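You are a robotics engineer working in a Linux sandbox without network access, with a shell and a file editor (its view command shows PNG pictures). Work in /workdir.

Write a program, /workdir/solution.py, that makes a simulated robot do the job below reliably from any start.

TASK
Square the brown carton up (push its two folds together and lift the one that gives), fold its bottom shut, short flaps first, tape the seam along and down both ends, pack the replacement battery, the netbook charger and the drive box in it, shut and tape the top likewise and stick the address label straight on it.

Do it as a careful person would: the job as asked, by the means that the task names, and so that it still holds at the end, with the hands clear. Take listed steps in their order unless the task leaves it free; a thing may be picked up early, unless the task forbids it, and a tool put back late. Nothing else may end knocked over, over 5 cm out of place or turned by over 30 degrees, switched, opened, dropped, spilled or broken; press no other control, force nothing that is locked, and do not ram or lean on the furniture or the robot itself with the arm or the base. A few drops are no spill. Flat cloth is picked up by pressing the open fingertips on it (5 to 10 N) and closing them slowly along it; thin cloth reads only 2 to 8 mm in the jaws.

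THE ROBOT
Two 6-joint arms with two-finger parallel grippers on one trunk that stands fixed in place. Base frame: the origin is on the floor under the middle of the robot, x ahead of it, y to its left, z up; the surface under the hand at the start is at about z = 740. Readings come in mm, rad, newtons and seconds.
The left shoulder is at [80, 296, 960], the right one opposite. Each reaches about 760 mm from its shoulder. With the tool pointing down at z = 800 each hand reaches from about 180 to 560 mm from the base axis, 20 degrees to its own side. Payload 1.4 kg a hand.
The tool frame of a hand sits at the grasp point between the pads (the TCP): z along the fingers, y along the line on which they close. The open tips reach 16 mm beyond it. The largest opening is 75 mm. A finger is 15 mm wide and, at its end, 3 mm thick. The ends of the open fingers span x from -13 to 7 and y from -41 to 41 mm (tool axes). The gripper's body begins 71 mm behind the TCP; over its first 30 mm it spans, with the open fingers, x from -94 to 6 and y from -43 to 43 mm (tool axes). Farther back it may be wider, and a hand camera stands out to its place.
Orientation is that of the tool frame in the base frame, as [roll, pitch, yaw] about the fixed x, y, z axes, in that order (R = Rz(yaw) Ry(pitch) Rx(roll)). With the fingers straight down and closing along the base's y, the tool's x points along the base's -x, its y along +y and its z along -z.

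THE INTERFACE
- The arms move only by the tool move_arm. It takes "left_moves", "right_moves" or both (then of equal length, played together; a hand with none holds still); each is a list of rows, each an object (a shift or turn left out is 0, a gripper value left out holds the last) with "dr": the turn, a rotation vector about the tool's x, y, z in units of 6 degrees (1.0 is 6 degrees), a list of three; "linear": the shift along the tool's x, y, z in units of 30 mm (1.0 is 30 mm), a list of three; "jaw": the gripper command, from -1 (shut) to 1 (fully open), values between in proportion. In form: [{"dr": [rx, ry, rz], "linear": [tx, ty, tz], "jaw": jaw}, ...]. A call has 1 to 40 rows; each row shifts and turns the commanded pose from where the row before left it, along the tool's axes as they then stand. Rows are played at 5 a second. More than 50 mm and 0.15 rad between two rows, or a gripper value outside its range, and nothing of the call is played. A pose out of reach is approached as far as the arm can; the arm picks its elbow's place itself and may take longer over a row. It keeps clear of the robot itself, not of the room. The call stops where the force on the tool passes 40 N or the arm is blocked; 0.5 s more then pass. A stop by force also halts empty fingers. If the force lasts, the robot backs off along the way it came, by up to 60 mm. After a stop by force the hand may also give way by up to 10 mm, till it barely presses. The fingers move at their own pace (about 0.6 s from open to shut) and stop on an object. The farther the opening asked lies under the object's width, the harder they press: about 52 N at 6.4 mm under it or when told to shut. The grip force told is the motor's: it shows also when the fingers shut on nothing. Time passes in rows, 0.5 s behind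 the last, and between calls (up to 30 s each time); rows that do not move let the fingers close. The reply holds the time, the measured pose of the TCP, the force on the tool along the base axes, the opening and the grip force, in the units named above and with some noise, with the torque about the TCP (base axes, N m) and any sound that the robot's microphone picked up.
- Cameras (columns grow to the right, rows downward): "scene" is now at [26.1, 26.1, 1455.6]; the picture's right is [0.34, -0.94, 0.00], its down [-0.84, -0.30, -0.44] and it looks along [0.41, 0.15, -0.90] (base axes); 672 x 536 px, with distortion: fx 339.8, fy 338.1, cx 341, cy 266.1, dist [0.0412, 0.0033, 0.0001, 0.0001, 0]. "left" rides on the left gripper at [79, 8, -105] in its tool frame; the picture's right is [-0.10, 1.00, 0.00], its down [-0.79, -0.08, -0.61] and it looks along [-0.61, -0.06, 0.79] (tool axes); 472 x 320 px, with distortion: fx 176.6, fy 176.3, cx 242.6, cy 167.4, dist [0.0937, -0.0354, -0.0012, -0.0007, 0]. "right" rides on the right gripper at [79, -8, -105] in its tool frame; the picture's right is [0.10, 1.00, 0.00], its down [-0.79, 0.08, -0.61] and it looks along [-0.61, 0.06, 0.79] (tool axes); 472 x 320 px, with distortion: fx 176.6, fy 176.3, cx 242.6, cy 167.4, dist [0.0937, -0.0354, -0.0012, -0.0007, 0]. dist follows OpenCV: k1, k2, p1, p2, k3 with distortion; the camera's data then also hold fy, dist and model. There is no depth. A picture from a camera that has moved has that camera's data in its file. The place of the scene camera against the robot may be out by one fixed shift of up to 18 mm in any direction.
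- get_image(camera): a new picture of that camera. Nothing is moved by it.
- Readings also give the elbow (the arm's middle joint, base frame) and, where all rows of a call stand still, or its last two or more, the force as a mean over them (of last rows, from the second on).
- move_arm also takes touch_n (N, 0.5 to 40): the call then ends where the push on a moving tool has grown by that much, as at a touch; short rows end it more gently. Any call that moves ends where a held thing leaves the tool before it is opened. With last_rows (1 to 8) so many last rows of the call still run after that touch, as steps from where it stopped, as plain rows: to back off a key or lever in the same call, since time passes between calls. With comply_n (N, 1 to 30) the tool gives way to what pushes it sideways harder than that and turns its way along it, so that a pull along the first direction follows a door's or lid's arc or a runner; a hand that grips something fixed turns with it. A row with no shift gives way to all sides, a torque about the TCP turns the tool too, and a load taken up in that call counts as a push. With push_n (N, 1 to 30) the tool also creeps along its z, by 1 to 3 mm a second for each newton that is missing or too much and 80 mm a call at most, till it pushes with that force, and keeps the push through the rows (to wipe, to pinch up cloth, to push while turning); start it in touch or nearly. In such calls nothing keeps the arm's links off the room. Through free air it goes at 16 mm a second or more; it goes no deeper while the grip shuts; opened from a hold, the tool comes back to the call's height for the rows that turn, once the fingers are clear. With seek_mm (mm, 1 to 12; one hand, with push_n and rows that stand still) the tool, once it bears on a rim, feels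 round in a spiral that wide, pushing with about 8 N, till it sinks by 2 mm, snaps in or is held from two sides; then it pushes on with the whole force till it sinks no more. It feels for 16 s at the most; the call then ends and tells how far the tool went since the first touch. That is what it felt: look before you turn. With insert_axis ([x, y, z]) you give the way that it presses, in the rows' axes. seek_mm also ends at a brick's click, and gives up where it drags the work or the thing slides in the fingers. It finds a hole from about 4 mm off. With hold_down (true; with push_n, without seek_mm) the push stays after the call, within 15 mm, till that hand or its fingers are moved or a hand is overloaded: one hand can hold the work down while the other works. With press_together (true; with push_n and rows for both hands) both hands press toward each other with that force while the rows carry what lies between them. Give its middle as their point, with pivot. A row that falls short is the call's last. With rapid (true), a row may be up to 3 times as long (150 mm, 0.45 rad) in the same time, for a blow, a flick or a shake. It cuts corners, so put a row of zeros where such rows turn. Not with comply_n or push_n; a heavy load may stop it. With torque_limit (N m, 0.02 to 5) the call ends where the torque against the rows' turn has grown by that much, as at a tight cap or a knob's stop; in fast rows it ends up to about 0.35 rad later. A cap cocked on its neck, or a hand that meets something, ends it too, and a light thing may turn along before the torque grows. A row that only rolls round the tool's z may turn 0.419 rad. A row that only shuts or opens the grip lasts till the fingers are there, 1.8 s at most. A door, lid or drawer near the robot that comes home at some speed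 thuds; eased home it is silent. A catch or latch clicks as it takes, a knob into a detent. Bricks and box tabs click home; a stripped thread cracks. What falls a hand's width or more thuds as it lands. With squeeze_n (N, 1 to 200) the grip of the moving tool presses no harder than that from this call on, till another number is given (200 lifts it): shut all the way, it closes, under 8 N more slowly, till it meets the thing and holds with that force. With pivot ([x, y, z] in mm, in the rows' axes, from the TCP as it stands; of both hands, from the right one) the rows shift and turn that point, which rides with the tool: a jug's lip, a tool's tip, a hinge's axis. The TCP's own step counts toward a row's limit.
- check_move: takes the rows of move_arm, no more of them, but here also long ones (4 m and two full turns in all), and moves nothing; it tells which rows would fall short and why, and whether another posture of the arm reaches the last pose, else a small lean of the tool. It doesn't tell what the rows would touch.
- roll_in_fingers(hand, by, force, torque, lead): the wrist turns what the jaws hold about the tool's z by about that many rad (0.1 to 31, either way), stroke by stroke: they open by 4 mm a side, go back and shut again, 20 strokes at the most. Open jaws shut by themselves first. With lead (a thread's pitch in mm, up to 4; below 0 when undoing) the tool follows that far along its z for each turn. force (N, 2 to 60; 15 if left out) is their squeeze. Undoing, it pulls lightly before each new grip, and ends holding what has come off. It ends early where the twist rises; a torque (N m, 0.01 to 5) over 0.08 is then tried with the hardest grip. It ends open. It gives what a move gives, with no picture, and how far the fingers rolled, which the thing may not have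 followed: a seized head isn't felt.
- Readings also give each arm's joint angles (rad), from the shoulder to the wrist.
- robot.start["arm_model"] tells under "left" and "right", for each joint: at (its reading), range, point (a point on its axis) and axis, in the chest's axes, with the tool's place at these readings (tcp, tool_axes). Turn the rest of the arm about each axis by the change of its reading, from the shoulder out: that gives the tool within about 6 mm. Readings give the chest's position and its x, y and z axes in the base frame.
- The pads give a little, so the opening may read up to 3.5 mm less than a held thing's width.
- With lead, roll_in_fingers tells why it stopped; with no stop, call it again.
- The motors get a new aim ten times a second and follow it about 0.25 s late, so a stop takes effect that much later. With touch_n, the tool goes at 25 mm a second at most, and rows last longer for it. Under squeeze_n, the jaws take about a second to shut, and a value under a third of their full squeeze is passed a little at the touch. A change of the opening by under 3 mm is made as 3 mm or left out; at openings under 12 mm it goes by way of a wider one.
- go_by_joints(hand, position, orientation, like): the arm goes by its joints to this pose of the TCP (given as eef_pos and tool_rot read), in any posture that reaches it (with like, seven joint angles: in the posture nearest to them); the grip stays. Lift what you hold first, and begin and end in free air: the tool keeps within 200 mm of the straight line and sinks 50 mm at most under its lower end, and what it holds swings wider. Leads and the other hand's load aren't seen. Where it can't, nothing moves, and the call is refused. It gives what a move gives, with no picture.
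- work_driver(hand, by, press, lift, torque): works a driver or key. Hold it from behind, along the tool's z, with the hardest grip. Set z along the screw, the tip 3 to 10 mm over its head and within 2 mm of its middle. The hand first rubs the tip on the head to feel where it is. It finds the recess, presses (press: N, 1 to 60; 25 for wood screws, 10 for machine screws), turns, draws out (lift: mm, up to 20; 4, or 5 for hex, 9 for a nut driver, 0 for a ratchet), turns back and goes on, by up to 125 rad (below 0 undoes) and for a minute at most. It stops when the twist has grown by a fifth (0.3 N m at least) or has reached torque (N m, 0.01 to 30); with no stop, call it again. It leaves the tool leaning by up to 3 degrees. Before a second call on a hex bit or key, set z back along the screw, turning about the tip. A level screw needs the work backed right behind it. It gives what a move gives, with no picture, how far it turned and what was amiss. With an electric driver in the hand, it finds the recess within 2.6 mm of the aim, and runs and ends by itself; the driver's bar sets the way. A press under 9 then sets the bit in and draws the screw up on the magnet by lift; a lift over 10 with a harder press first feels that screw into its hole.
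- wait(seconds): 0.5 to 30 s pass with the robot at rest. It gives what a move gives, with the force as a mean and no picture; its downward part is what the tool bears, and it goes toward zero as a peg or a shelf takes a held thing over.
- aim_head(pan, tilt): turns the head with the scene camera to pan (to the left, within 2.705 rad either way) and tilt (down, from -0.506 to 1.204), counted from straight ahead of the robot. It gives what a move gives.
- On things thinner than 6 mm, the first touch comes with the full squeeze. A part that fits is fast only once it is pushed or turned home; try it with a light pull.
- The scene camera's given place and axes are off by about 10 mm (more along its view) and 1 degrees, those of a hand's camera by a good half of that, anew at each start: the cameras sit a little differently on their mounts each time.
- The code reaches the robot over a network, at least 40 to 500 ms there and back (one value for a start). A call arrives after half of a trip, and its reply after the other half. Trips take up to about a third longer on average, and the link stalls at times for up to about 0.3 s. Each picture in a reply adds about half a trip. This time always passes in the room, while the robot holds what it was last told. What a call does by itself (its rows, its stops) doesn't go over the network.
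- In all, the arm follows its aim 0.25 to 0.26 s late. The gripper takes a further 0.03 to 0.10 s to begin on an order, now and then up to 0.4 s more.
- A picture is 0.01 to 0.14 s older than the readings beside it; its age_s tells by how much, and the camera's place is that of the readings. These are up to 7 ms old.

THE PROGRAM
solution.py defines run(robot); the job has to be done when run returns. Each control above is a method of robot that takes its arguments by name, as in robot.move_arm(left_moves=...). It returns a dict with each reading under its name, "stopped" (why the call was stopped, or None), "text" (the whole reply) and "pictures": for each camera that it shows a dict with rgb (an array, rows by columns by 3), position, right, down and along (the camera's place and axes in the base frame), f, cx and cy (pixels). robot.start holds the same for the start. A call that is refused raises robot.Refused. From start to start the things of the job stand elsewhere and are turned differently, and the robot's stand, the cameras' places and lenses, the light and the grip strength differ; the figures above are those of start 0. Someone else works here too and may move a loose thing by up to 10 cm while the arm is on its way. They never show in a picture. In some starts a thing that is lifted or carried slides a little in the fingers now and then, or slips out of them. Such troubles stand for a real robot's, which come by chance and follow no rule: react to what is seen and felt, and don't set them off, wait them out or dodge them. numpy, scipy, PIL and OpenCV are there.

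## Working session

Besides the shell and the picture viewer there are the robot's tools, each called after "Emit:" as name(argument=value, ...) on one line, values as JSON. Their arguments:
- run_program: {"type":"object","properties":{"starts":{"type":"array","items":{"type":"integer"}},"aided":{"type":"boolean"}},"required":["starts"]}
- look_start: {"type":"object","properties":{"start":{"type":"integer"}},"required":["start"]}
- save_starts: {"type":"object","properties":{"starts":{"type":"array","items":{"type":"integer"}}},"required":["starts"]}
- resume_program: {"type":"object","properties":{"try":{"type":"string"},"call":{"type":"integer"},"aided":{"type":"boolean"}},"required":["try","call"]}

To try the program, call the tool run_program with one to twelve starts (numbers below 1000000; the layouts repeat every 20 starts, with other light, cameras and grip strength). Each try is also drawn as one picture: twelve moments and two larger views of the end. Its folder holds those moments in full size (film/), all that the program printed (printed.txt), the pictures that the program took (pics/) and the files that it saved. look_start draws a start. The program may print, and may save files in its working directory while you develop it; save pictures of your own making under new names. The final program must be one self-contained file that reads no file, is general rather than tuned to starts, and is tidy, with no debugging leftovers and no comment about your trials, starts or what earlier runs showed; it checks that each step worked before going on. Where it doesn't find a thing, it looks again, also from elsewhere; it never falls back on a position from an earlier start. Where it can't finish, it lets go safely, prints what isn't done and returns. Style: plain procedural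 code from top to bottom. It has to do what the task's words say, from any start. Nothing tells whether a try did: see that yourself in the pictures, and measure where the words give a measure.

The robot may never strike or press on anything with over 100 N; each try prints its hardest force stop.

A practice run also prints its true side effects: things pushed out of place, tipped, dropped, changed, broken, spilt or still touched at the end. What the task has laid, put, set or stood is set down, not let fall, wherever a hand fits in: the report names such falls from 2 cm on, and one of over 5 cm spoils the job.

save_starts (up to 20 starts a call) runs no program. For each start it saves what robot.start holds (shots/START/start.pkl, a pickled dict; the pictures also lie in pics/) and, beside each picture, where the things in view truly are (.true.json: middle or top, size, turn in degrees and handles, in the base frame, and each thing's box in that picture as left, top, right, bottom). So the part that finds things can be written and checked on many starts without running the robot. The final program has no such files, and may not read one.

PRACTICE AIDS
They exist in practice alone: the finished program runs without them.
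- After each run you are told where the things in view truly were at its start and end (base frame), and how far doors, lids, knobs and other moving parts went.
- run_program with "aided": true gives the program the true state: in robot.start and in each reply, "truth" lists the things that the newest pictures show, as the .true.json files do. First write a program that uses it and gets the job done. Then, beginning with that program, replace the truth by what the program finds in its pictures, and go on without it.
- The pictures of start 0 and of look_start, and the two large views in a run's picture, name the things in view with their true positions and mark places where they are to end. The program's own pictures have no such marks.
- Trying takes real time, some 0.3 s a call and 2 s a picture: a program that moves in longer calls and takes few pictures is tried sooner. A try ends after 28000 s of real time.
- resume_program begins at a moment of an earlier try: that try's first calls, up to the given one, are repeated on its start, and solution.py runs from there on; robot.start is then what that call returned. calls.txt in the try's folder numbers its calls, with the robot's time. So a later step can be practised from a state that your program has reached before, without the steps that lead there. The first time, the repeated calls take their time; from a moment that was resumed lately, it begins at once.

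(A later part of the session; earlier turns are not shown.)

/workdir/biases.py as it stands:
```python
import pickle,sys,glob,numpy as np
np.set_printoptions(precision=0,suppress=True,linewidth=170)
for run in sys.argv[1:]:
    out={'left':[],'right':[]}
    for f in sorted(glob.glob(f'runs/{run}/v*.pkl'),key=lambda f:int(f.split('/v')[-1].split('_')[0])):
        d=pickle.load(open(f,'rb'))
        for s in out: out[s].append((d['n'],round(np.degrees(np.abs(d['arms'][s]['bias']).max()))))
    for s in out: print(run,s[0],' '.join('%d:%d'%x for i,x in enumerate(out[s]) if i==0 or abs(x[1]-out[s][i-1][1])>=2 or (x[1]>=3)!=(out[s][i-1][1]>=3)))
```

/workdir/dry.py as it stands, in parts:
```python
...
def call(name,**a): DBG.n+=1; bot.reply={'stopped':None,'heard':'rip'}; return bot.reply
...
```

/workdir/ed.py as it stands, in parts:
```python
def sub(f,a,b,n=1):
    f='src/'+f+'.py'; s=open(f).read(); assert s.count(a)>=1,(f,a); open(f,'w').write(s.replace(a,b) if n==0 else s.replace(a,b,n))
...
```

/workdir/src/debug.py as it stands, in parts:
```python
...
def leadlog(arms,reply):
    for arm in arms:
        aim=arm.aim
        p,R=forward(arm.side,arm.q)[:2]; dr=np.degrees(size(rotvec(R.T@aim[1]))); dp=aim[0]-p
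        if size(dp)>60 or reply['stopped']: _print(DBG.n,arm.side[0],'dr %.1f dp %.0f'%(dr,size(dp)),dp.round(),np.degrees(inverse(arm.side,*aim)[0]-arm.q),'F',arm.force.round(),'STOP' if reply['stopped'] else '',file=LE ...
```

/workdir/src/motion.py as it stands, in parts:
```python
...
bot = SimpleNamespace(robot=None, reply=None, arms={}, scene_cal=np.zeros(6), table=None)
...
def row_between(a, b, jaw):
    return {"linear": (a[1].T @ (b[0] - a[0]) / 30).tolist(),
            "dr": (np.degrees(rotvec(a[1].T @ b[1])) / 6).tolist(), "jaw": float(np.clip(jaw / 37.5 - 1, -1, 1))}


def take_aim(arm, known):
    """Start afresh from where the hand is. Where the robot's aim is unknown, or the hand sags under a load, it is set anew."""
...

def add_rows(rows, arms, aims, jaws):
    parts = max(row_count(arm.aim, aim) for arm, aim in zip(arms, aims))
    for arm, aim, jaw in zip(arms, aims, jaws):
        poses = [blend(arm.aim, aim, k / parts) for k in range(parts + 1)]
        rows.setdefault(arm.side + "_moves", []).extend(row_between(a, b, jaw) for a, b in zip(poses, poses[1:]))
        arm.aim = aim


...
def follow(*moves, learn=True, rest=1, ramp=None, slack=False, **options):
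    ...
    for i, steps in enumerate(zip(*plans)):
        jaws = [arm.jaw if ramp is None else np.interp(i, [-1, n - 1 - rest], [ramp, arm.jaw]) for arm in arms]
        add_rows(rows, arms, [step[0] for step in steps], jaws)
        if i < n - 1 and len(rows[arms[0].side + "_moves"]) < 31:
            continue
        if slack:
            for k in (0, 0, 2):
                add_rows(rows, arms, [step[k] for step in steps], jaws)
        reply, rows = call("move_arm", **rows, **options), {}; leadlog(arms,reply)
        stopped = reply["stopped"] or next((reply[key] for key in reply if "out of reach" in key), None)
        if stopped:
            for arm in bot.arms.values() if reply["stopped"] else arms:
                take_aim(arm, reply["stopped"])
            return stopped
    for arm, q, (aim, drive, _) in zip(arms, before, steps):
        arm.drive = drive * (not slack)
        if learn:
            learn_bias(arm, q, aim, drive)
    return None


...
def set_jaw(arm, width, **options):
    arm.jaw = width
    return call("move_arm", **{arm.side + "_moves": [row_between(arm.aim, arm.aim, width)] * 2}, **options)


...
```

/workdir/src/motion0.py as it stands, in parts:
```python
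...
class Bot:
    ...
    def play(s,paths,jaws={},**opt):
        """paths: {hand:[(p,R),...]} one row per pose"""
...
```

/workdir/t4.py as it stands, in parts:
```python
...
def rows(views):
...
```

```bash
cd /workdir && cat src/fold.py src/tape.py
```

```text
# ---------------------------------------------------------------- folding the flaps
# In the frame of the standing carton, x runs along the seam. Flaps 0 and 1 are the short ones, 2 and 3 the long ones.

SHANK = np.r_[2:6, 8:20]


def on_flap(rim, flap, angle):
    """Where the fingertips bear on a flap that is folded in by an angle."""
    hinge, inward, _ = hinges(rim)[flap]
    along, onward = flap_axes(inward, angle)
    return hinge + along * np.interp(angle, [0, 90, 135], [58, 50, 54] if flap < 2 else [56, 50, 50]) - onward * 4


def behind(rim, flap, angle, off=4):
    """Where the fingertips back the carton: low on a flap that still stands, else on the wall under it."""
    hinge, inward, _ = hinges(rim)[flap]
    return hinge - inward * off + (flap_axes(inward, angle)[0] * 16 if angle < 35 else -Z * 10)


def ranked_tools(arm, state, stages, best_way, R=tools((0, 15, 30, 45, 60, 72))):
    """Orientations for the fingers in the carton's frame, best first, their scores and the arm's balls.

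    Each stage is the carton's parts and the place of the fingertips, which alone may touch it."""
    cost = 13 * size(R[:, :, 2] - unit(best_way))
    ease = np.full(len(R), 30.0)
    for parts, point in stages:
        R, cost, ease = (a[ease > 0] for a in (R, cost, ease))
        pose = placed(state, tip_pose(point, R))
        gap = thing_gap(body(arm, joints_for(arm, *pose)[0], 0), SimpleNamespace(model=parts, state=state))
        ease = np.min([ease, ease_of(arm, pose, ("table",), NOBODY, 0, ITEMS + ("carton",)), 10 + 3 * gap[:, SHANK].min(1), gap[:, 20:].min(1)], axis=0)
    best = np.argsort(cost - ease)[:min(25, (ease > 0).sum())]
    poses = placed(state, tip_pose(np.array([point for _, point in stages]), R[best, None]))
    return R[best], (ease - cost)[best], body(arm, joints_for(arm, *poses)[0], 0)


def best_pair(left, right):
    """The score and the orientations of the best pair out of two rankings, with the arms clear of each other."""
    if not len(left[0]) or not len(right[0]):
        return -99, None
    gap = ball_gap(left[2][:, None], right[2])
    gap[..., :12] += 12
    score = (left[1][:, None] + right[1] + np.minimum(left[1][:, None], right[1])) / 3 + np.minimum(gap.min((2, 3)) - 45, 0)
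    i, k = np.unravel_index(score.argmax(), score.shape)
    return score[i, k], (left[0][i], right[0][k])


def flaps_by_hand(state, flaps):
    """Two opposite flaps, the left hand's first."""
    return sorted(flaps, key=lambda flap: -(frame_of(state)[1] @ hinges(0)[flap][0])[1])


def square_on(flap):
    """Orientations in which both open fingers meet a short flap alike."""
    inward = hinges(0)[flap][1]
    return np.array([tool_axes(inward * lean - Z, inward * camera_side) for lean in (0.6, 0.85) for camera_side in (1, -1)])


def folding_ease(states, rim):
    """How well the hands reach the short flaps square on, for each of the carton's states."""
    states = np.c_[states[:, :2], states[:, 2] % 180]
    return np.min([np.max([least_ease(arm, states, [tip_pose(on_flap(rim, flap, angle), R) for angle in (-20, 45, 148)], 40)
                           for R in square_on(flap)], axis=0) for arm, flap in zip(bot.arms.values(), (1, 0))], axis=0)


def short_flap_tools(state):
    """Until its bottom is taped the carton shears away from any push that is not square on."""
    rankings = []
    for arm, flap in zip(bot.arms.values(), flaps_by_hand(state, (0, 1))):
        stages = [(standing([state[3], max(a, 0), max(a, 0), 0, 0, 0]), on_flap(state[3], flap, a)) for a in (90, -20, 0, 45, 135)]
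        rankings.append(ranked_tools(arm, state, stages, hinges(0)[flap][1] * 0.6 - Z, square_on(flap)))
    return best_pair(*rankings)


def long_flap_tools(state):
    rankings = []
    for arm, flap in zip(bot.arms.values(), flaps_by_hand(state, (2, 3))):
        fold = [(standing([state[3], 90, 90, max(a, 0) * (flap == 2), max(a, 0) * (flap == 3), 0]), on_flap(state[3], flap, a)) for a in (-20, 0, 90)]
        anvil = [(standing([state[3], 90, 90, 0, 0, 0]), behind(state[3], flap, angle)) for angle in (50, 50, 0)]
        rankings.append(ranked_tools(arm, state, fold + anvil if arm.side == "left" else anvil + fold, hinges(0)[flap][1] - Z * 0.8))
    return best_pair(*rankings)


def folding_place(rim):
    """A place on the way from the work place to the robot's middle where the short flaps can be folded."""
    states = states_between(bot.work, vec(370, np.clip(bot.work[1], -60, 60), 90), 16)
    clear = room_for(states, balls_of([part(Z * 40, (113, 73, 40), CARD)]))[0]
    return states[np.argmax([min(short_flap_tools(np.r_[state, rim])[0], gap, 16) - k / 3 for k, (state, gap) in enumerate(zip(states, clear))])]


def drag(goal):
    """Pinch an upright long flap and slide the standing carton to a goal."""
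    carton = things["carton"]
    side, camera_side, lean, shift = grid_of((1, -1), (1, -1), range(-40, 41, 10), (-60, 0, 60)).T
    for _ in range(6):
        inset = 48 * np.sin(np.radians(carton.state[np.where(side > 0, 7, 6)]))
        grips = np.c_[shift, side * (71.5 - inset), 0 * side + carton.state[3] + 48], turn(Y, lean) @ tool_axes(-Z, X * camera_side[:, None])
        goal = facing(carton.state, goal)
        if apart(carton.state, goal) < 12:
            return
        states, options = states_between(carton.state, goal, 16), []
        for arm in bot.arms.values():
            ease = ease_of(arm, placed(states[:, None], raised(grips, 42)), (), NOBODY, 36, ITEMS + ("carton",))
            ease[0] = np.min([ease_of(arm, placed(carton.state, raised(grips, z)), ("carton",), NOBODY, 36) for z in (0, 55)], axis=0)
            ease = np.minimum.accumulate(ease)
            score = (ease > 3).sum(0) * 10 + ease[-1].clip(0, 12) - np.abs(lean) / 20 - np.abs(shift) / 30
            options.append((score.max(), arm, score.argmax(), states[(ease[:, score.argmax()] > 3).sum() - 1]))
        score, arm, k, end = max(options, key=lambda option: option[0])
        print('drag',carton.state[:3],end,arm.side,side[k],camera_side[k],lean[k],shift[k],round(score),len(states))
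        if score < 15:
            break
        grip = grips[0][k], grips[1][k]
        clear(swept(carton.state, end, (113, 73, 30)))
        park(other(arm))
        arm.jaw = 36
        reach(arm, placed(carton.state, raised(grip, 55)))
        if not still_there("carton"):
            continue
        go(arm, *placed(carton.state, grip), step=8)
        settle(arm)
        set_jaw(arm, 0, squeeze_n=30)
        if 0.5 < arm.width < 8:
            follow((arm, [placed(state, raised(grip, 2)) for state in states_between(carton.state, end)]))
            settle(arm)
            carton.state[:3] = end
        cshow('dragged',DBG.aid); brief(arm)
        set_jaw(arm, 36)
        go(arm, *raised(arm.goal, 55), step=10)
        locate("carton")
    raise Trouble("the carton could not be slid to its place")


def tip_path(state, R, points):
    return [placed(state, tip_pose(point, R)) for point in points]


def flap_move(arm, state, flap, R, last, angle):
    """The move that takes a flap on from one angle to the next, with the push that it is felt to need."""
    inward = frame_of(state)[1] @ hinges(0)[flap][1]
    before, after = np.interp([last, angle], *(([0, 45], [0, 5.6]) if flap < 2 else ([0, 18, 30], [0, 8.5, 7.5])))
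    push = turn(np.cross(Z, inward), angle - last) @ (0.75 * felt(arm) + 0.25 * before * flap_axes(inward, last)[1])
    along, onward = flap_axes(inward, angle)
    push = push + (after - before) * onward - along * (push @ along) / 2
    return arm, tip_path(state, R, [on_flap(state[3], flap, a) for a in np.linspace(last, angle, 4)[1:]]), push * min(1, 14 / size(push))


def lag(arm):
    return size(pose_of(arm)[0] - arm.goal[0])


def come_to_flaps(choose, flaps, jaw):
    """Bring the fingers before two opposite flaps. Tells the arm, its flap and its orientation for each."""
    carton = things["carton"]
    for _ in range(4):
        score, pair = choose(carton.state)
        if score < 4 or flaps != (0, 1):
            drag(folding_place(carton.state[3]) if flaps == (0, 1) else bot.work)
            score, pair = choose(carton.state)
        print('tools',round(score),*[x for R in pair for x in ((R[:,2]*10).round(),(R[:,0]*10).round())])
        hands = list(zip(bot.arms.values(), flaps_by_hand(carton.state, flaps), pair))
        for arm, flap, R in hands:
            arm.jaw = jaw
            travel(arm, placed(carton.state, tip_pose(on_flap(carton.state[3], flap, -28), R)))
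        settle(*bot.arms.values())
        if still_there("carton"):
            return hands
    raise Trouble("the carton does not stay in its place")


def leave_flaps(hands):
    follow(*[(arm, line(arm.goal, raised(backed(arm.goal, 55), 25))) for arm, _, _ in hands], learn=False)


def fold_short_flaps():
    """Fold both short flaps far in at once, or down on what is packed, so that they spring back to level."""
    hands = come_to_flaps(short_flap_tools, (0, 1), 40)
    state = things["carton"].state

    def sweep(angles):
        follow(*[(arm, tip_path(state, R, [on_flap(state[3], flap, a) for a in angles(flap)]), np.zeros(3)) for arm, flap, R in hands],
               learn=False, rest=0)

    sweep(lambda flap: np.linspace(-22, 0, 5))
    reached, going = np.zeros(2), hands
    angles = list(range(0, 141, 10)) + [148, 148]
    for last, angle in zip(angles, angles[1:]):
        if not going or follow(*[flap_move(arm, state, flap, R, last, angle) for arm, flap, R in going], learn=False):
            break
        for arm, flap, _ in going:
            reached[flap] = angle - max(lag(arm) - 4, 0)
        if angle in (140,148): cshow('sh%d'%angle,DBG.aid); print('    ',reached,*[x for a,_,_ in hands for x in (felt(a),(pose_of(a)[0]-a.goal[0]).round())])
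        going = [hand for hand in going if lag(hand[0]) < (25 if angle < 125 else 11)]
        if len(going) < 2 and angle < 125:
            break
    call("wait", seconds=1)
    state[4:6] = np.clip(0.654 * (reached - 11), 0, 90)
    sweep(lambda flap: np.linspace(reached[flap] - 8, max(reached[flap] - 90, -20), 9))
    leave_flaps(hands)
    cshow('off',DBG.aid)
    return min(reached) > 128


def crease(hand, backer, far):
    """Fold a long flap to an angle, with the other hand behind the carton."""
    (arm, flap, R), (anvil, opposite, anvil_R), state = hand, backer, things["carton"].state
    angles = [a for a in (0, 5, 10, 15, 21, 27, 34, 44, 55, 65, 75, 85, 92, 92) if min(state[4 + flap], 40) - 6 < a <= far]
    before, at = tip_path(state, R, [on_flap(state[3], flap, angles[0] + a) for a in (-25, 0)])
    slope = np.tan(np.radians(state[4 + opposite] + 8)) if state[4 + opposite] < 35 else 0.1
    near, backing = tip_path(state, anvil_R, [behind(state[3], opposite, state[4 + opposite], off) for off in (20, 4)])
    inward = frame_of(state)[1] @ hinges(0)[flap][1]
    follow((arm, line(arm.goal, before, 10)), (anvil, line(anvil.goal, near, 10)))
    settle(arm, anvil)
    follow((arm, line(before, at, 6)), (anvil, line(near, backing, 6)))
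    for last, angle in zip(angles, angles[1:]):
        move = flap_move(arm, state, flap, R, last, angle)
        went = not follow(move, (anvil, [backing], -(inward + Z * slope) * max(move[2] @ inward, 0)), learn=False) and lag(arm) < 24
        if angle in(15,34,55): cshow('lg%d'%angle,DBG.aid); print('    ',*[x for a in (arm,anvil) for x in (felt(a),(pose_of(a)[0]-a.goal[0]).round())])
        if not went:
            break
    if went and far > 90:
        call("wait", seconds=2)
    state[4 + flap] = went * np.interp(far, [34, 92], [16, 53])
    path = tip_path(state, R, [on_flap(state[3], flap, a) for a in np.linspace(angle, state[4 + flap] - 20, 7)[1:]])
    follow((arm, path, np.zeros(3)), (anvil, [backing] * 4 + line(backing, near, 8), np.zeros(3)), learn=False)
    cshow('off',DBG.aid)


def fold_long_flaps():
    """Crease the long flaps so that they stay half shut.

    A push on a stiff flap tips the empty carton unless it is backed as high up, so there the first flap is only broken
    until the second is done. A flap that catches on the edge of a short one is free once the other has pressed that down."""
    first, second = sorted(come_to_flaps(long_flap_tools, (2, 3), 0), key=lambda hand: hand[1])
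    state = things["carton"].state
    for hand, backer, far in ((first, second, 34 if state[3] > 120 else 92), (second, first, 92), (first, second, 92)):
        if state[4 + hand[1]] < far * 0.45:
            crease(hand, backer, far)
    leave_flaps((first, second))
    return min(state[6:8]) > 41

# ---------------------------------------------------------------- taping
# The tape is laid along +x of the standing carton's frame: up the first end wall, over the top and down the last.

ROLLER = vec(141, -50.3, 29)        # its middle, in the gun's frame
UP_THE_FIRST_END = [(-140, -36, 78, 0, 0), (-134, -36, 78, 0, 0), (-126, -36, 78, 1, 0), (-125, -36, 78, 6, 0), (-125, -26, 76, 6, 1),
                    (-125, -13, 74, 5, 1), (-126, -11, 73, 0, 1), (-126, 18, 72, 0, 0), (-102, 19, 70, 0, 0), (-97, 13, 70, 0, -1),
                    (-95, 12, 69, 1, -6), (-85, 12, 68, 1, -11)]
ALONG_THE_TOP = [(-55, 12, 65, 1, -11), (-20, 12, 60, 1, -11), (20, 12, 54, 1, -11)]
DOWN_THE_LAST_END = [(60, 12, 49, 1, -11), (85, 12, 45, 1, -10), (98, 12, 44, 1, -6),
                     (100, 13, 43, 0, -1), (112, 17, 42, 0, 0), (130, 12, 42, 0, 0), (129, -14, 42, 0, 0), (125, -17, 42, -1, 0),
                     (125, -19, 42, -5, 0), (125, -32, 43, -5, -1), (125, -44, 44, -5, -1), (126, -42, 46, -1, 0), (127, -40, 58, -1, 0),
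                     (135, -40, 72, 0, 0), (160, -35, 72, 0, 0)]


def gun_grip(lean, camera_side, x):
    """A hand's pose on the gun's handle, in the gun's frame."""
    return vec(x, -18, 29), tool_axes(turn(-Y, lean) @ -Z, X * camera_side)


TURNING_GRIP = gun_grip(0, -1, -52)


def rolling(grip, roller, elevation):
    """The hand that holds the gun with its roller at a place and its handle raised by an angle."""
    axes = turn(-Y, elevation) @ axes_of(-X, Z, Y)
    return roller + axes @ (grip[0] - ROLLER), axes @ grip[1]


def tape_poses(grip, top):
    """The hand at the turning points of a run of tape."""
    return [rolling(grip, vec(x, 0, top + z), elevation) for x, z, elevation in (
        (-138, -40, 78), (-125, -40, 78), (-125, 12, 72), (-85, 12, 68), (-30, 12, 61), (20, 12, 54), (100, 12, 44), (125, 12, 43), (125, -48, 44), (135, -48, 72))]


def with_gun(grip):
    return imagined(bot.arms["right"], holds=held_balls(MODELS["gun"], grip, 40), jaw=22)


def holding_push(top, first):
    """At first the flaps too have to be held down. The empty carton needs more than the packed one."""
    return -Z * (9 + 4 * first + 3 * (top > 120))


def holder(state, top, grip, first):
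    """The ease and the pose of the left hand that holds the carton down for the first or the second half of the run."""
    if first:
        tilt, camera_side, along = grid_of(range(15, 61, 5), (1, -1), range(0, 81, 10)).T
        poses = tip_pose(np.c_[along, 0 * along, top + 0 * along], turn(Y, tilt) @ tool_axes(-Z, X * camera_side[:, None]))
    else:
        R = tools((20, 35, 50, 62), 30, 45)
        poses = tip_pose(np.repeat([vec(x, -54, top) for x in (-85, -60, -30, 0)], len(R), 0), np.tile(R, (4, 1, 1)))
    arm, stages = with_gun(grip), tape_poses(grip, top)
    partner = body(arm, joints_for(arm, *placed(state, stacked(stages[:4] if first else stages[5:])))[0]).reshape(-1, 4)
    ease = np.minimum(*[ease_of(bot.arms["left"], placed(state, raised(poses, z)), (), partner, 40 * first, ITEMS + ("carton", "gun")) for z in (0, 50)])
    ease = np.min([ease, box_gap(balls_at(poses, HAND), part(Z * top / 2, (113, 73, top / 2), CARD)).min(1) + 5,
                   pressing_ease(bot.arms["left"], placed(state, poses), holding_push(top, first))], axis=0)
    k = np.argmax(np.minimum(ease, 15) - tilt_of(poses[1]) / 10)
    return ease[k], (poses[0][k], poses[1][k])


def work_place():
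    """Where the long flaps are best folded and taped, and the grip on the gun for it."""
    states = grid_of(range(380, 501, 15), range(-200, 141, 20), range(140, 181, 5))
    clear, in_way = room_for(states, balls_of([part(Z * 40, (113, 73, 40), CARD)]))
    grips = [gun_grip(lean, 1, -38) for lean in (0, 10, 20)]
    ease = np.array([least_ease(with_gun(grip), states, tape_poses(grip, 164) + tape_poses(grip, 97), 22, (), ("gun",)) for grip in grips])
    score = np.minimum(np.minimum(ease.max(0), clear - 5), 20) - in_way / 2 - np.abs(states[:, 2] - 150 - states[:, 1].clip(0) / 6) / 12
    score -= (states[:, 1] + 350 - bot.table[1]).clip(0) / 30
    options, flat = [], things["carton"]
    for _ in range(40):
        k = score.argmax()
        grip = grips[ease[:, k].argmax()]
        new_thing("carton", *states[k], model=taped(94))
        rest = min([label_plan()[0] + 5] + [holder(states[k], top, grip, first)[0] for first in (True, False) for top in (164, 97)])
        options.append((min(ease[:, k].max(), clear[k], rest, 14) - len(options) / 20, states[k], grip,ease[:,k],clear[k],rest))
        score = score - (14 - min(rest, 14)) * np.exp(-apart(states, states[k]) / 25) / 2 - 99 * (apart(states, states[k]) == 0)
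        if options[-1][0] > 12:
            break
    things["carton"] = flat
    print('work',len(options),*[max(options, key=lambda option: option[0])[i] for i in (1,3,4,5)])
    return max(options, key=lambda option: option[0])[1:3]


def lifting_ease(states, grip):
    poses = placed(states, grip)
    return np.minimum(*[ease_of(bot.arms["right"], pose, ("table",), NOBODY, 50, ITEMS + ("gun", "carton")) for pose in (poses, backed(poses, 55))])


def ready_place():
    """Where the gun is laid, turned to the left, so that the hand can take it the way it needs for taping."""
    home = things["gun"].state
    states = home + grid_of(range(-120, 61, 15), range(-60, 61, 15), range(20, 111, 10))
    balls = placed_balls(states, balls_of(MODELS["gun"], 40))
    work = part(vec(*bot.work[:2], TABLE), (150, 120, 99), CARD, 1, turn(Z, bot.work[2]))
    ease = np.min([lifting_ease(states, bot.grip), lifting_ease(states, TURNING_GRIP), box_gap(balls, work).min(1),
                   gaps(balls, skip=ITEMS + ("gun", "carton", "table")).min(1), on_table(balls).min(1) + 40,
                   balls[..., 1].min(1) - home[1] + 230], axis=0)
    k=np.argmax(np.minimum(ease, 20) - apart(states, home) / 30); print('ready',home,states[k],ease[k],lifting_ease(home[None],TURNING_GRIP))
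    return states[np.argmax(np.minimum(ease, 20) - apart(states, home) / 30)]


def take_gun(grip):
    left, right = bot.arms.values()
    park(left)
    if not any(take(right, "gun", grip, 50, 21.5, 200, (4.5, vec(20, 0, 29))) for _ in range(4)):
        raise Trouble("the tape gun could not be gripped")
    go(right, *raised(right.goal, 40), step=8)


def turn_gun(goal):
    """Lay the gun down in another state. Tells the one that it was in."""
    right = bot.arms["right"]
    clear(placed_balls(goal, balls_of(MODELS["gun"])))
    take_gun(TURNING_GRIP)
    state = right.held.state
    put_down(right, goal)
    return state


def roll(state, top, grip, stops, off):
    """Take the roller through stops: its place along the seam and over the top, the handle's rise, and its push along and up.

    off is by how much the roller has been found to run beside its command; it is kept up to date, and so is the carton's place."""
    right = bot.arms["right"]
    for last, stop in zip(stops, stops[1:]):
        (origin, axes), push = frame_of(state), vec(stop[3], 0, stop[4])
        steps = np.linspace(last[:3], stop[:3], int(size((vec(*stop) - last)[:3] * vec(1, 1, 2)) / 5) + 3)[1:]
        path = [placed(state, rolling(grip, vec(x, 0, top + z) - off, elevation)) for x, z, elevation in steps]
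        stopped = follow((right, path, axes @ push), learn=False, rest=2)
        p, R = pose_of(right)
        error = (p + R @ right.point - origin) @ axes - vec(stop[0], 0, top + stop[1])
        print('  ',stop[:2],error.round(),(felt(right)@axes).round())
        if stopped or size(error) > 22:
            raise Trouble("the tape gun ran off its way")
        off += 0.5 * error * (np.abs(push) < 3)
        state[:2] += axes[:2, 0] * error[0] * 0.5 * (abs(push[0]) >= 3)


def tape():
    """Hold the long flaps shut and run a strip of tape along their seam and down both ends."""
    left, right = bot.arms.values()
    carton = things["carton"]
    carton.state[2] = facing(bot.work, carton.state)[2]
    state, top, grip = carton.state[:3].copy(), carton.state[3] + 3, bot.grip
    first, second = (placed(state, holder(state, top, grip, first)[1]) for first in (True, False))
    take_gun(grip)
    travel(right, placed(state, rolling(grip, vec(-150, 0, top + 25), 75)))
    left.jaw = 50
    reach(left, raised(first, 58))
    still_there("carton")
    go(left, *raised(first, 36), step=8)
    left.jaw = 30
    stopped = follow((left, line(left.goal, first, 5), -Z * 7), ramp=50, learn=False) or press(left, [first] * 5, holding_push(top, True), slack=True); brief(left); print(tilt_of(first[1]),(first[0]-frame_of(state)[0])@frame_of(state)[1]); cshow('held',DBG.aid)
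    if stopped or lag(left) > 14:
        raise Trouble("the long flaps could not be held shut")
    carton.state[6:8] = 90
    settle(right)
    grip = grip_seen(right, "gun", grip, ("right", "left", "scene")); heldshow()
    right.point = (ROLLER - grip[0]) @ grip[1]
    for x, z in ((-150, -56), (-140, -36)):
        go(right, *placed(state, rolling(grip, vec(x, 0, top + z), 78)), step=7)
    brief(right); settle(right, within=3); brief(right)
    off = np.zeros(3)
    roll(state, top, grip, UP_THE_FIRST_END, off)
    snap('left','t1')
    let_off(left, Z * 45)
    left.jaw = 0
    park(left)
    roll(state, top, grip, UP_THE_FIRST_END[-1:] + ALONG_THE_TOP, off)
    reach(left, raised(second, 30))
    go(left, *second, step=6, learn=False)
    press(left, [second] * 5, holding_push(top, False), slack=True); brief(left)
    roll(state, top, grip, ALONG_THE_TOP[-1:] + DOWN_THE_LAST_END, off)
    right.point = TIP
    let_off(left, Z * 50)
    park(left)
    new_thing("carton", *state, model=taped(top - 3))
    right.held.grip = grip
    put_down(right, right.held.state)
    locate("carton")
```

```bash
cd /workdir && cat src/tip.py src/pack.py && cat dry.py alldry.sh layouts.py
```

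```text
# ---------------------------------------------------------------- tipping the carton on its side
# It tips toward +y of its frame. One hand pushes high up; the other first blocks its foot and then lets it down its fingers.


def tipped(angle, y, z):
    """A point of the carton, measured from the edge on which it turns, when it has tipped by an angle."""
    return Y * HALF[1] + turn(-X, angle) @ vec(0, y, z)


def pushing(angle):
    return tipped(angle, -2 * HALF[1] - 3, 142)


def catching(angle):
    return tipped(angle, np.interp(angle, [0, 18, 24, 36, 50], [6, 6, 11, 22, 4]), np.interp(angle, [18, 34, 50], [24, 120, 134]))


def tipped_carton(angle):
    return [part(tipped(angle, -HALF[1], 82), (113, 73, 82), CARD, axes=turn(-X, angle))]


def tipping_arms(state):
    """The arm that pushes and the one that catches."""
    return list(bot.arms.values())[::-1 if frame_of(state)[1][1, 1] > 0 else 1]


def tipping_tools(state):
    pusher, catcher = tipping_arms(state)
    pushes = [(tipped_carton(angle), pushing(angle)) for angle in (0, 18, 42, 42, 42)]
    catches = [(tipped_carton(angle), point) for angle, point in (
        (0, catching(0)), (18, catching(18)), (40, catching(50)), (0, catching(85)), (0, catching(85) + Y * 55))]
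    return best_pair(ranked_tools(pusher, state, pushes, Y - Z), ranked_tools(catcher, state, catches, -Y - Z * 0.7, tools((45, 52, 60), 15)))


def tipping_space():
    return balls_of([part((0, 82, 30), (113, 155, 30), CARD), part((0, 290, 15), (45, 55, 15), CARD)], 40)


def on_its_side(state):
    return state[..., :3] + frame_of(state)[1][..., 1] * (HALF[1] + FLAP + HALF[2])


def tipping_place(now):
    """A state near the carton's from which it can be tipped, and then taken by its flap."""
    states = now[:3] + np.vstack([grid_of(range(-160, 41, 20), range(-180, 181, 20), np.arange(-30, 31, 10) + half) for half in (0, 180)])
    cost = apart(states, facing(states, now)) / 25 + 4 * (apart(states, facing(states, now)) > 1)
    clear, in_way = room_for(states, tipping_space())
    ease = np.min([clear - 8, room_for((states + facing(states, now)) / 2, balls_of([part(Z * 30, (113, 73, 30), CARD)], 60))[0],
                   on_table(placed_balls(states, balls_of([part(Y * 82, (113, 155, 1), CARD)], 400))).min(1) - 8], axis=0)
    states, cost, ease, in_way = (a[ease > 0] for a in (states, cost, ease, in_way))
    fork = [least_ease(arm, on_its_side(states), fork_poses(side, 94)[::3], 58) for arm in bot.arms.values() for side in (1, -1)]
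    score = np.minimum(np.minimum(ease, np.max(fork, axis=0) - 5), 15) - cost - 1.5 * in_way
    best = np.argsort(-score)[:14]
    k=best[np.argmax([score[k] + min(tipping_tools(states[k])[0], 14) for k in best])]; print('tipping',states[k],'score %.0f way %d tools %.0f'%(score[k],in_way[k],tipping_tools(states[k])[0]))
    return states[best[np.argmax([score[k] + min(tipping_tools(states[k])[0], 14) for k in best])]]


def tip_over():
    """Slide the upturned carton to where there is room, and lay it on its side."""
    carton = things["carton"]
    for trial in range(5):
        state = tipping_place(carton.state)
        goal = facing(carton.state, state)
        if apart(goal, carton.state) > 1 and trial < 3:
            clear(np.vstack([swept(carton.state, goal, (113, 73, 30)), placed_balls(state, tipping_space())]))
            trailing = 25 * unit(carton.state[:2] - goal[:2] + 1e-6) @ frame_of(goal)[1][:2, :2]
            slide("carton", goal, [vec(*trailing, 164)], 75, 4)
            continue
        state = facing(state, carton.state)
        clear(placed_balls(state, tipping_space()))
        hands = list(zip(tipping_arms(state), tipping_tools(state)[1], (pushing, catching)))
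        for (arm, R, point), off in zip(hands, (-22, 22)):
            arm.jaw = 0
            reach(arm, placed(state, tip_pose(point(0) + Y * off, R)))
        if still_there("carton"):
            break
    else:
        raise Trouble("the carton does not stay in its place")
    (pusher, pusher_R, _), (catcher, catcher_R, _) = hands
    checkpoint('t'); print([(R[:,2].round(1),R[:,0].round(1)) for _,R,_ in hands])
    go(catcher, *tip_path(state, catcher_R, [catching(0)])[0], step=6)
    go(pusher, *tip_path(state, pusher_R, [pushing(0) - Y * 5])[0], step=6)
    settle(pusher, catcher)
    for a, b in ((0, 18), (18, 34), (34, 43)):
        angles = np.arange(a, b, 1.5) + 1.5
        follow((pusher, tip_path(state, pusher_R, map(pushing, angles))),
               (catcher, tip_path(state, catcher_R, map(catching, np.interp(angles, [0, 30, 40], [0, 30, 50])))), learn=False)
        cshow('tip%d'%b,DBG.aid); brief(pusher); brief(catcher)
    follow((catcher, tip_path(state, catcher_R, map(catching, np.arange(52, 86, 2.5)))), learn=False)
    cshow('low',DBG.aid); brief(catcher)
    follow((catcher, tip_path(state, catcher_R, [catching(85) * vec(1, 1, 0) + vec(0, y, 6) for y in range(4, 61, 4)])), learn=False)
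    cshow('out',DBG.aid); brief(catcher)
    new_thing("carton", *on_its_side(state), 94, 0, 0, 0, 0, 0, model=lying)
    follow(*[(arm, line(arm.goal, raised(backed(arm.goal, 30), 30))) for arm in (pusher, catcher)])
    locate("carton")

# ---------------------------------------------------------------- packing
# All three items lie on the carton's floor, where the short flaps can be folded down over them.

SLOTS = {"battery": vec(0, 32), "charger": vec(58, -13), "drive box": vec(-50, -18)}
FLOOR = 7.5


def within(frame, pose):
    return frame[0] + apply(frame[1], pose[0]), frame[1] @ pose[1]


def laying(name, slot):
    """Ways to lay an item in a slot of the carton, leaning away from the wall: the grips, the item's poses, the hand's clearance and their costs."""
    half = MODELS[name][0][2]
    grips = item_grips(name, range(-30, 31, 6), range(-21, 22, 7) if name == "battery" else range(-27, 28, 9))
    k, about_turn, lean = grid_of(range(len(grips[0])), (0, 180), (15,) if name == "battery" else range(0, 26, 5)).astype(int).T
    grips = picked(grips, k)
    laid = np.r_[slot, FLOOR] + Z * half[1] * np.sin(np.radians(lean))[:, None], turn(X, lean * np.sign(slot[1])) @ turn(Z, about_turn)
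    balls = balls_at(within(laid, grips), hand_balls(2 * half[1] + 8)[SHANK])
    gap = ((vec(110, 70) - np.abs(balls[..., :2])).min(-1) - balls[..., 3] + 7 * (SHANK < 12)).min(1)
    cost = np.abs(grips[0][:, 0] + 8 * grips[1][:, 0, 2]) / 20 + lean / 20
    keep = gap > 4
    return picked(grips, keep), picked(laid, keep), gap[keep], cost[keep]


def entering(arm, state, name, laid, grip):
    """The hand high over the carton, where it leans to its shoulder to reach, then inside it over the slot, then at the slot."""
    outward = unit((state[..., :3] - vec(80, 296 if arm.side == "left" else -296, 0)) * vec(1, 1, 0))
    origin, axes = placed(state, (laid[0] * vec(0.5, 0.5, 0), laid[1]))
    axes = turn(np.cross(outward, Z), 18.0) @ axes
    over = origin + Z * (182 + np.abs(axes[..., 2, :]) @ (MODELS[name][0][2] * vec(1, 1, 0)))[..., None], axes
    inside = laid[0] * vec(1, 0.7, 1) + Z * 60, laid[1]
    return [within(pose, grip) for pose in (over, placed(state, inside), placed(state, laid))]


def packing_score(arm, states, name, way):
    """How well each way does for each state of the carton. The wrist too must pass between the flaps."""
    grips, laid, gap, cost = way
    poses = entering(arm, states[:, None], name, laid, grips)
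    ease = np.min([ease_of(arm, pose, (), NOBODY, 60, ITEMS + ("carton",)) for pose in poses], axis=0)
    wrist = body(arm, joints_for(arm, *poses[-1])[0], holds=())[..., 20:24, :]
    origin, axes = frame_of(states[:, None])
    wrist[..., :3] = (wrist[..., :3] - origin[..., None, :]) @ axes
    inside = (vec(110, 70) - np.abs(wrist[..., :2])).min(-1)
    wrist_gap = (corner_gap(inside, wrist[..., 2] - 164) - wrist[..., 3]).min(-1) + 6
    return np.minimum(np.minimum(ease + 4, 14), np.minimum(gap, wrist_gap)) - cost


def packing_plan(states):
    """For each state of the carton, how well the left hand can pack it, and how the slots are then mirrored."""
    mirrors = grid_of((1, -1), (1, -1))
    scores = np.array([np.min([packing_score(bot.arms["left"], states, name, laying(name, slot * mirror)).max(1) for name, slot in SLOTS.items()], axis=0)
                       for mirror in mirrors])
    return scores.max(0), mirrors[scores.argmax(0)]


def packing_place():
    """Where the upright carton can be packed and its short flaps folded."""
    states = grid_of(range(320, 401, 20), range(0, 121, 20), np.arange(30, 83, 7.5))
    footprint = balls_of([part(Z * 40, (113, 73, 40), CARD)])
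    clear, in_way = room_for(states, footprint)
    ease = np.min([3 * packing_plan(states + shift)[0] for shift in (vec(0, 5, -3), vec(5, -5, 3))] + [
        folding_ease(states, 94), clear - 15, on_table(placed_balls(states, footprint)).min(1)], axis=0)
    return states[np.argmax(np.minimum(ease, 15) - 2 * in_way - apart(states, facing(states, bot.work)) / 40)]


def packing_grips(state):
    """For each item, the grips by which the left hand can best pack it."""
    mirror, grips = packing_plan(state[None])[1][0], {}
    for name, slot in SLOTS.items():
        way = laying(name, slot * mirror)
        grips[name] = picked(way[0], np.argsort(-packing_score(bot.arms["left"], state[None], name, way)[0])[:10])
    return grips


def snug(arm, pose, way):
    """Push the battery that the hand has just laid against the wall, with shut fingers that swing about the wrist."""
    wrist = pose[0] + pose[1] @ vec(-44, 0, -167)
    start, end = [(wrist + swing @ (pose[0] - wrist) + Z * 3, swing @ pose[1]) for swing in turn(np.cross(Z, way), vec(15, 2.5))]
    set_jaw(arm, 0)
    go(arm, *raised(start, 30), step=6)
    settle(arm); brief(arm,'s0')
    go(arm, *start, step=6, learn=False); brief(arm,'s1')
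    press(arm, line(start, end, 4) + [end] * 2, way * 2); brief(arm,'s2')
    press(arm, line(end, raised(start, 25), 6), np.zeros(3))


def pack_item(name, slot):
    """Put an item in its slot. Tells whether it is there."""
    carton, way = things["carton"], laying(name, slot)
    scores = {side: packing_score(arm, carton.state[None, :3], name, way)[0] for side, arm in bot.arms.items()}
    reachable = {side: scores[side] + np.minimum(grip_ease(arm, name, things[name].state[None], way[0])[0] - 6, 0) * 2 for side, arm in bot.arms.items()}
    arm = bot.arms[max(SIDES, key=lambda side: reachable[side].max())]
    print('pack',name,slot,arm.side,[v.max().round() for v in (*scores.values(),*reachable.values())])
    enough = min(scores["left"].max() - 1.5, 6)
    if reachable[arm.side].max() < enough:
        move_item(name, swept(carton.state, carton.state, (130, 100, 30)), picked(way[0], scores["left"] > enough))
        return False
    grip, laid = (picked(poses, reachable[arm.side].argmax()) for poses in way[:2])
    park(other(arm))
    if not take_item(arm, name, grip):
        return False
    go(arm, *raised(arm.goal, 45), step=10)
    locate("carton")
    reach(arm, entering(arm, carton.state[:3], name, laid, grip)[0])
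    grip = grip_seen(arm, name, grip, (arm.side,))
    above, inside, end = entering(arm, carton.state[:3], name, laid, grip)
    go(arm, *above, step=8)
    go(arm, *inside, step=9)
    settle(arm)
    axes = frame_of(carton.state)[1]
    for _ in range(3):
        go(arm, *raised(end, 26), step=6)
        settle(arm)
        go(arm, *raised(end, 2), step=6, learn=False)
        brief(arm); nearest(arm)
        if lag(arm) < 9:
            break
        end = end[0] + 4 * axes[:, :2] @ np.sign(slot), end[1]
    set_down(arm, end, 2 * MODELS[name][0][2][1] + 11)
    go(arm, *backed(end, 34), step=5, learn=False)
    settle(arm, within=4)
    if name == "battery":
        snug(arm, end, axes[:, 1] * np.sign(slot[1]))
    go(arm, *inside, step=8)
    go(arm, *above, step=12)
    laidshow(arm,name)
    return True


def pack():
    carton = things["carton"]
    if packing_plan(carton.state[None, :3])[0][0] < 4:
        drag(packing_place())
    mirror = packing_plan(carton.state[None, :3])[1][0]
    for name, slot in SLOTS.items():
        if name in things and not any(pack_item(name, slot * mirror) for _ in range(5)):
            raise Trouble("the %s could not be packed" % name)
"""dry-run solution.py without the simulator: arms go exactly to their goals, every look confirms the belief. usage: dry.py [layout]"""
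import sys,pickle,glob,numpy as np,time
G={'__name__':'x'}; exec(open('solution.py').read(),G)
bot,DBG,things=G['bot'],G['DBG'],G['things']; NS=G['SimpleNamespace']
def mk(side): return NS(side=side,bias=np.zeros(6),drive=np.zeros(6),cal=np.zeros(15),load=None,held=None,holds=(),push=np.zeros(3),point=G['TIP'],jaw=75.,width=75.,q=G['PARKED'].copy(),force=np.zeros(3))
def call(name,**a): DBG.n+=1; bot.reply={'stopped':None,'heard':'rip'}; return bot.reply
def follow(*moves,**k):
    DBG.n+=1; n=max(len(m[1]) for m in moves); wm,wg,wa,wt=99,99,99,99; bot.heard=getattr(bot,'heard',[])+['rip','snap']
    for i in range(n):
        for arm,path,*push in moves:
            if push: arm.push=np.array(push[0],float)
            arm.goal=path[min(i,len(path)-1)]; arm.q,m=G['joints_for'](arm,*arm.goal); wm=min(wm,np.degrees(m)); arm.aim=arm.goal; arm.width=max(arm.jaw,3)
        B=[G['body'](a,a.q) for a in bot.arms.values()]
        wa=min(wa,G['ball_gap'](*B).min()); wg=min(wg,*[G['trunk_gap'](a,a.q) for a in bot.arms.values()])
        wt=min([wt]+[G['thing_gap'](np.vstack(B),things[t]).min() for t in ('leaflet','feeder') if t in things])
    if wm<-4 or wg<3 or wa<22 or wt<3:
        f=sys._getframe(1); names=[]
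        while f and len(names)<3: names.append(f.f_code.co_name); f=f.f_back
        print(f'   !! {DBG.n} {names} {[m[0].side[0] for m in moves]} margin {wm:.0f} trunk {wg:.0f} arms {wa:.0f} fixed {wt:.0f}',np.degrees(moves[0][0].q).round() if wm<2 else '')
def set_jaw(arm,w,**k): arm.jaw=w; arm.width=max(w,sys._getframe(1).f_locals.get('width',0 if sys._getframe(1).f_code.co_name=='take_label' else 3))
def restore(robot,path):
    d=pickle.load(open('/workdir/runs/'+path+'.pkl','rb')); bot.arms={s:mk(s) for s in G['SIDES']}; G['set_world'](d)
    return bot.arms['left'],bot.arms['right'],d['extra']
def connect(robot):
    bot.arms={s:mk(s) for s in G['SIDES']}
    for a in bot.arms.values(): a.goal=a.aim=G['pose_of'](a)
    return bot.arms['left'],bot.arms['right']
def survey():
    exec(open('layouts.py').read(),G); G['glob']=glob; assert G['layout'](int(sys.argv[1]))
nop=lambda *a,**k:None
G.update(felt=lambda a:a.push+1e-3,call=call,follow=follow,restore=restore,set_jaw=set_jaw,connect=connect,survey=survey,look=nop,refit=lambda *a:0.7,grip_seen=lambda a,n,g,c:g,
  **{n:nop for n in 'snap checkpoint brief cshow settle tshow flapshow heldshow errs views lshow nearest laidshow'.split()})
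if 'DRY' in G: G['DRY'](G)
DBG.dry=1; G['print']=print; bot.robot=NS(Refused=KeyboardInterrupt,start={}); bot.reply={}; t=time.time(); G['run'](bot.robot); print('dry end, calls',DBG.n,'cpu %.0f'%(time.time()-t))
#!/bin/bash
export OMP_NUM_THREADS=1 OPENBLAS_NUM_THREADS=1
echo "$@" | tr ' ' '\n' | xargs -P2 -I{} sh -c 'python dry.py {} > tmp/d{}.txt 2>&1'
for s in "$@"; do echo "L$s moves $(grep -c '^move ' tmp/d$s.txt) $(tail -1 tmp/d$s.txt) | $(grep '^work' tmp/d$s.txt | cut -c1-70)"; grep '!!\|Trouble\|Not done\|Error' tmp/d$s.txt | grep -v "take_label.*fixed -\?[0-2] " | cut -c1-150 | head -6; done
"""layouts as perceived in earlier runs"""
def layout(s):
    things.clear()
    for r in sorted(glob.glob('/workdir/runs/*_start*/ck_survey.pkl'))[::-1]:
        if int(r.split('start')[1].split('/')[0])%20==s:
            d=pickle.load(open(r,'rb')); bot.table=d['bot']['table']
            for n,t in d['things'].items(): new_thing(n,*t['state'])
            return True
    if not os.path.exists(f'/workdir/tmp/ba{s}.pkl'): return False
    for n,st in pickle.load(open(f'/workdir/tmp/ba{s}.pkl','rb'))['states'].items(): new_thing(n.replace('flat ',''),*st)
    bot.table=(max(205,things['leaflet'].state[0]-600),things['leaflet'].state[1]+260); return True
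def top_view(extra=(),label=''):
    k=.3; im=np.full((int(750*k),int(1150*k),3),255,np.uint8); px=lambda p:np.int32(np.round(np.c_[(500-p[:,1])*k,(850-p[:,0])*k]))
    cv2.polylines(im,[px(np.array([[bot.table[0],-700],[bot.table[0],bot.table[1]],[900,bot.table[1]]]))],0,(150,150,150)); cv2.polylines(im,[px(np.array([[160,-425],[160,425]]))],0,(0,0,0))
    for parts,col in [(parts_of(t),{'carton':(30,100,160),'gun':(0,0,255),'feeder':(0,140,0)}.get(n,(0,0,0))) for n,t in things.items()]+list(extra):
        for p in parts: cv2.polylines(im,[cv2.convexHull(px(balls_of([p])))],1,col,1)
    cv2.putText(im,label,(2,im.shape[0]-3),0,.38,(0,0,200)); return im
```

```bash
cd /workdir && cp -r src src_old3 && cat ed.py && python - <<'E'
from ed import *
sub('motion','''def add_rows(rows, arms, aims, jaws):''','''def play(arms, rows, **options):
    """Play rows. Tells why they stopped or fell short, if they did; the hands then start afresh from where they are."""
    reply = call("move_arm", **rows, **options); leadlog(arms,reply)
    stopped = reply["stopped"] or next((reply[key] for key in reply if "out of reach" in key), None)
    for arm in bot.arms.values() if reply["stopped"] else arms if stopped else ():
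        take_aim(arm, reply["stopped"])
    return stopped


def add_rows(rows, arms, aims, jaws):''')
sub('motion','''        reply, rows = call("move_arm", **rows, **options), {}; leadlog(arms,reply)
        stopped = reply["stopped"] or next((reply[key] for key in reply if "out of reach" in key), None)
        if stopped:
            for arm in bot.arms.values() if reply["stopped"] else arms:
                take_aim(arm, reply["stopped"])
            return stopped
''','''        stopped, rows = play(arms, rows, **options), {}
        if stopped:
            return stopped
''')
sub('motion','''    arm.jaw = width
    return call("move_arm", **{arm.side + "_moves": [row_between(arm.aim, arm.aim, width)] * 2}, **options)
''','''    arm.jaw, goal = width, arm.goal
    if play([arm], {arm.side + "_moves": [row_between(arm.aim, arm.aim, width)] * 2}, **options):
        play([arm], {arm.side + "_moves": [row_between(arm.aim, arm.aim, width)] * 2}, **options)
        arm.goal = goal
''')
E
grep -n "set_jaw" src/*.py | grep -v "def set_jaw"; grep -n "reach" runs/081_start29/log.txt runs/081_start37/log.txt runs/081_start22/log.txt | head -20; python biases.py 081_start22 081_start37 2>&1 | tail -40
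```

```text
def sub(f,a,b,n=1):
    f='src/'+f+'.py'; s=open(f).read(); assert s.count(a)>=1,(f,a); open(f,'w').write(s.replace(a,b) if n==0 else s.replace(a,b,n))
def between(f,a,b,new):
    f='src/'+f+'.py'; s=open(f).read(); i=s.index(a); j=s.index(b,i) if b else len(s); open(f,'w').write(s[:i]+new+s[j:])
src/fold.py:121:        set_jaw(arm, 0, squeeze_n=30)
src/fold.py:127:        set_jaw(arm, 36)
src/handle.py:186:    set_jaw(arm, 0, squeeze_n=squeeze)
src/handle.py:189:        set_jaw(arm, jaw)
src/handle.py:203:    set_jaw(arm, jaw)
src/label.py:87:    set_jaw(arm, 0, squeeze_n=40); brief(arm)
src/label.py:89:        set_jaw(arm, 30)
src/main.py:79:            set_jaw(arm, 20)
src/pack.py:81:    set_jaw(arm, 0)
runs/081_start29/log.txt:39:  [207] left hand out of reach, approached as far as the arm can: row 5 (row 5: the arm would meet the robot's body; short by 6.0 mm and 0.017 rad)
runs/081_start29/log.txt:40:  [210] left hand out of reach, approached as far as the arm can: row 2 (row 2: the arm would meet the robot's body; short by 5.0 mm and 0.0 rad)
runs/081_start29/log.txt:65:  [316] left hand out of reach, approached as far as the arm can: row 2 (row 2: the arm would meet the robot's body; short by 7.0 mm and 0.017 rad)
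runs/081_start29/log.txt:90:  [345] left hand out of reach, approached as far as the arm can: row 6 (row 6: the arm would meet the robot's body; short by 15.0 mm and 0.017 rad)
runs/081_start29/log.txt:139:  [486] left hand out of reach, approached as far as the arm can: row 1 (row 1: the arm can't take that pose from this posture; short by 0.0 mm and 0.052 rad)
runs/081_start37/log.txt:268:  [798] left hand out of reach, approached as far as the arm can: row 1 (row 1: the arm can't take that pose from this posture; short by 0.0 mm and 0.087 rad)
runs/081_start37/log.txt:269:  [799] left hand out of reach, approached as far as the arm can: row 6 (row 6: the arm can't take that pose from this posture; short by 9.0 mm and 0.0 rad)
081_start22 l 5:1
081_start22 r 5:1 67:0
081_start37 l 5:0 355:2 403:0
081_start37 r 5:0 135:4 140:0 822:2
```

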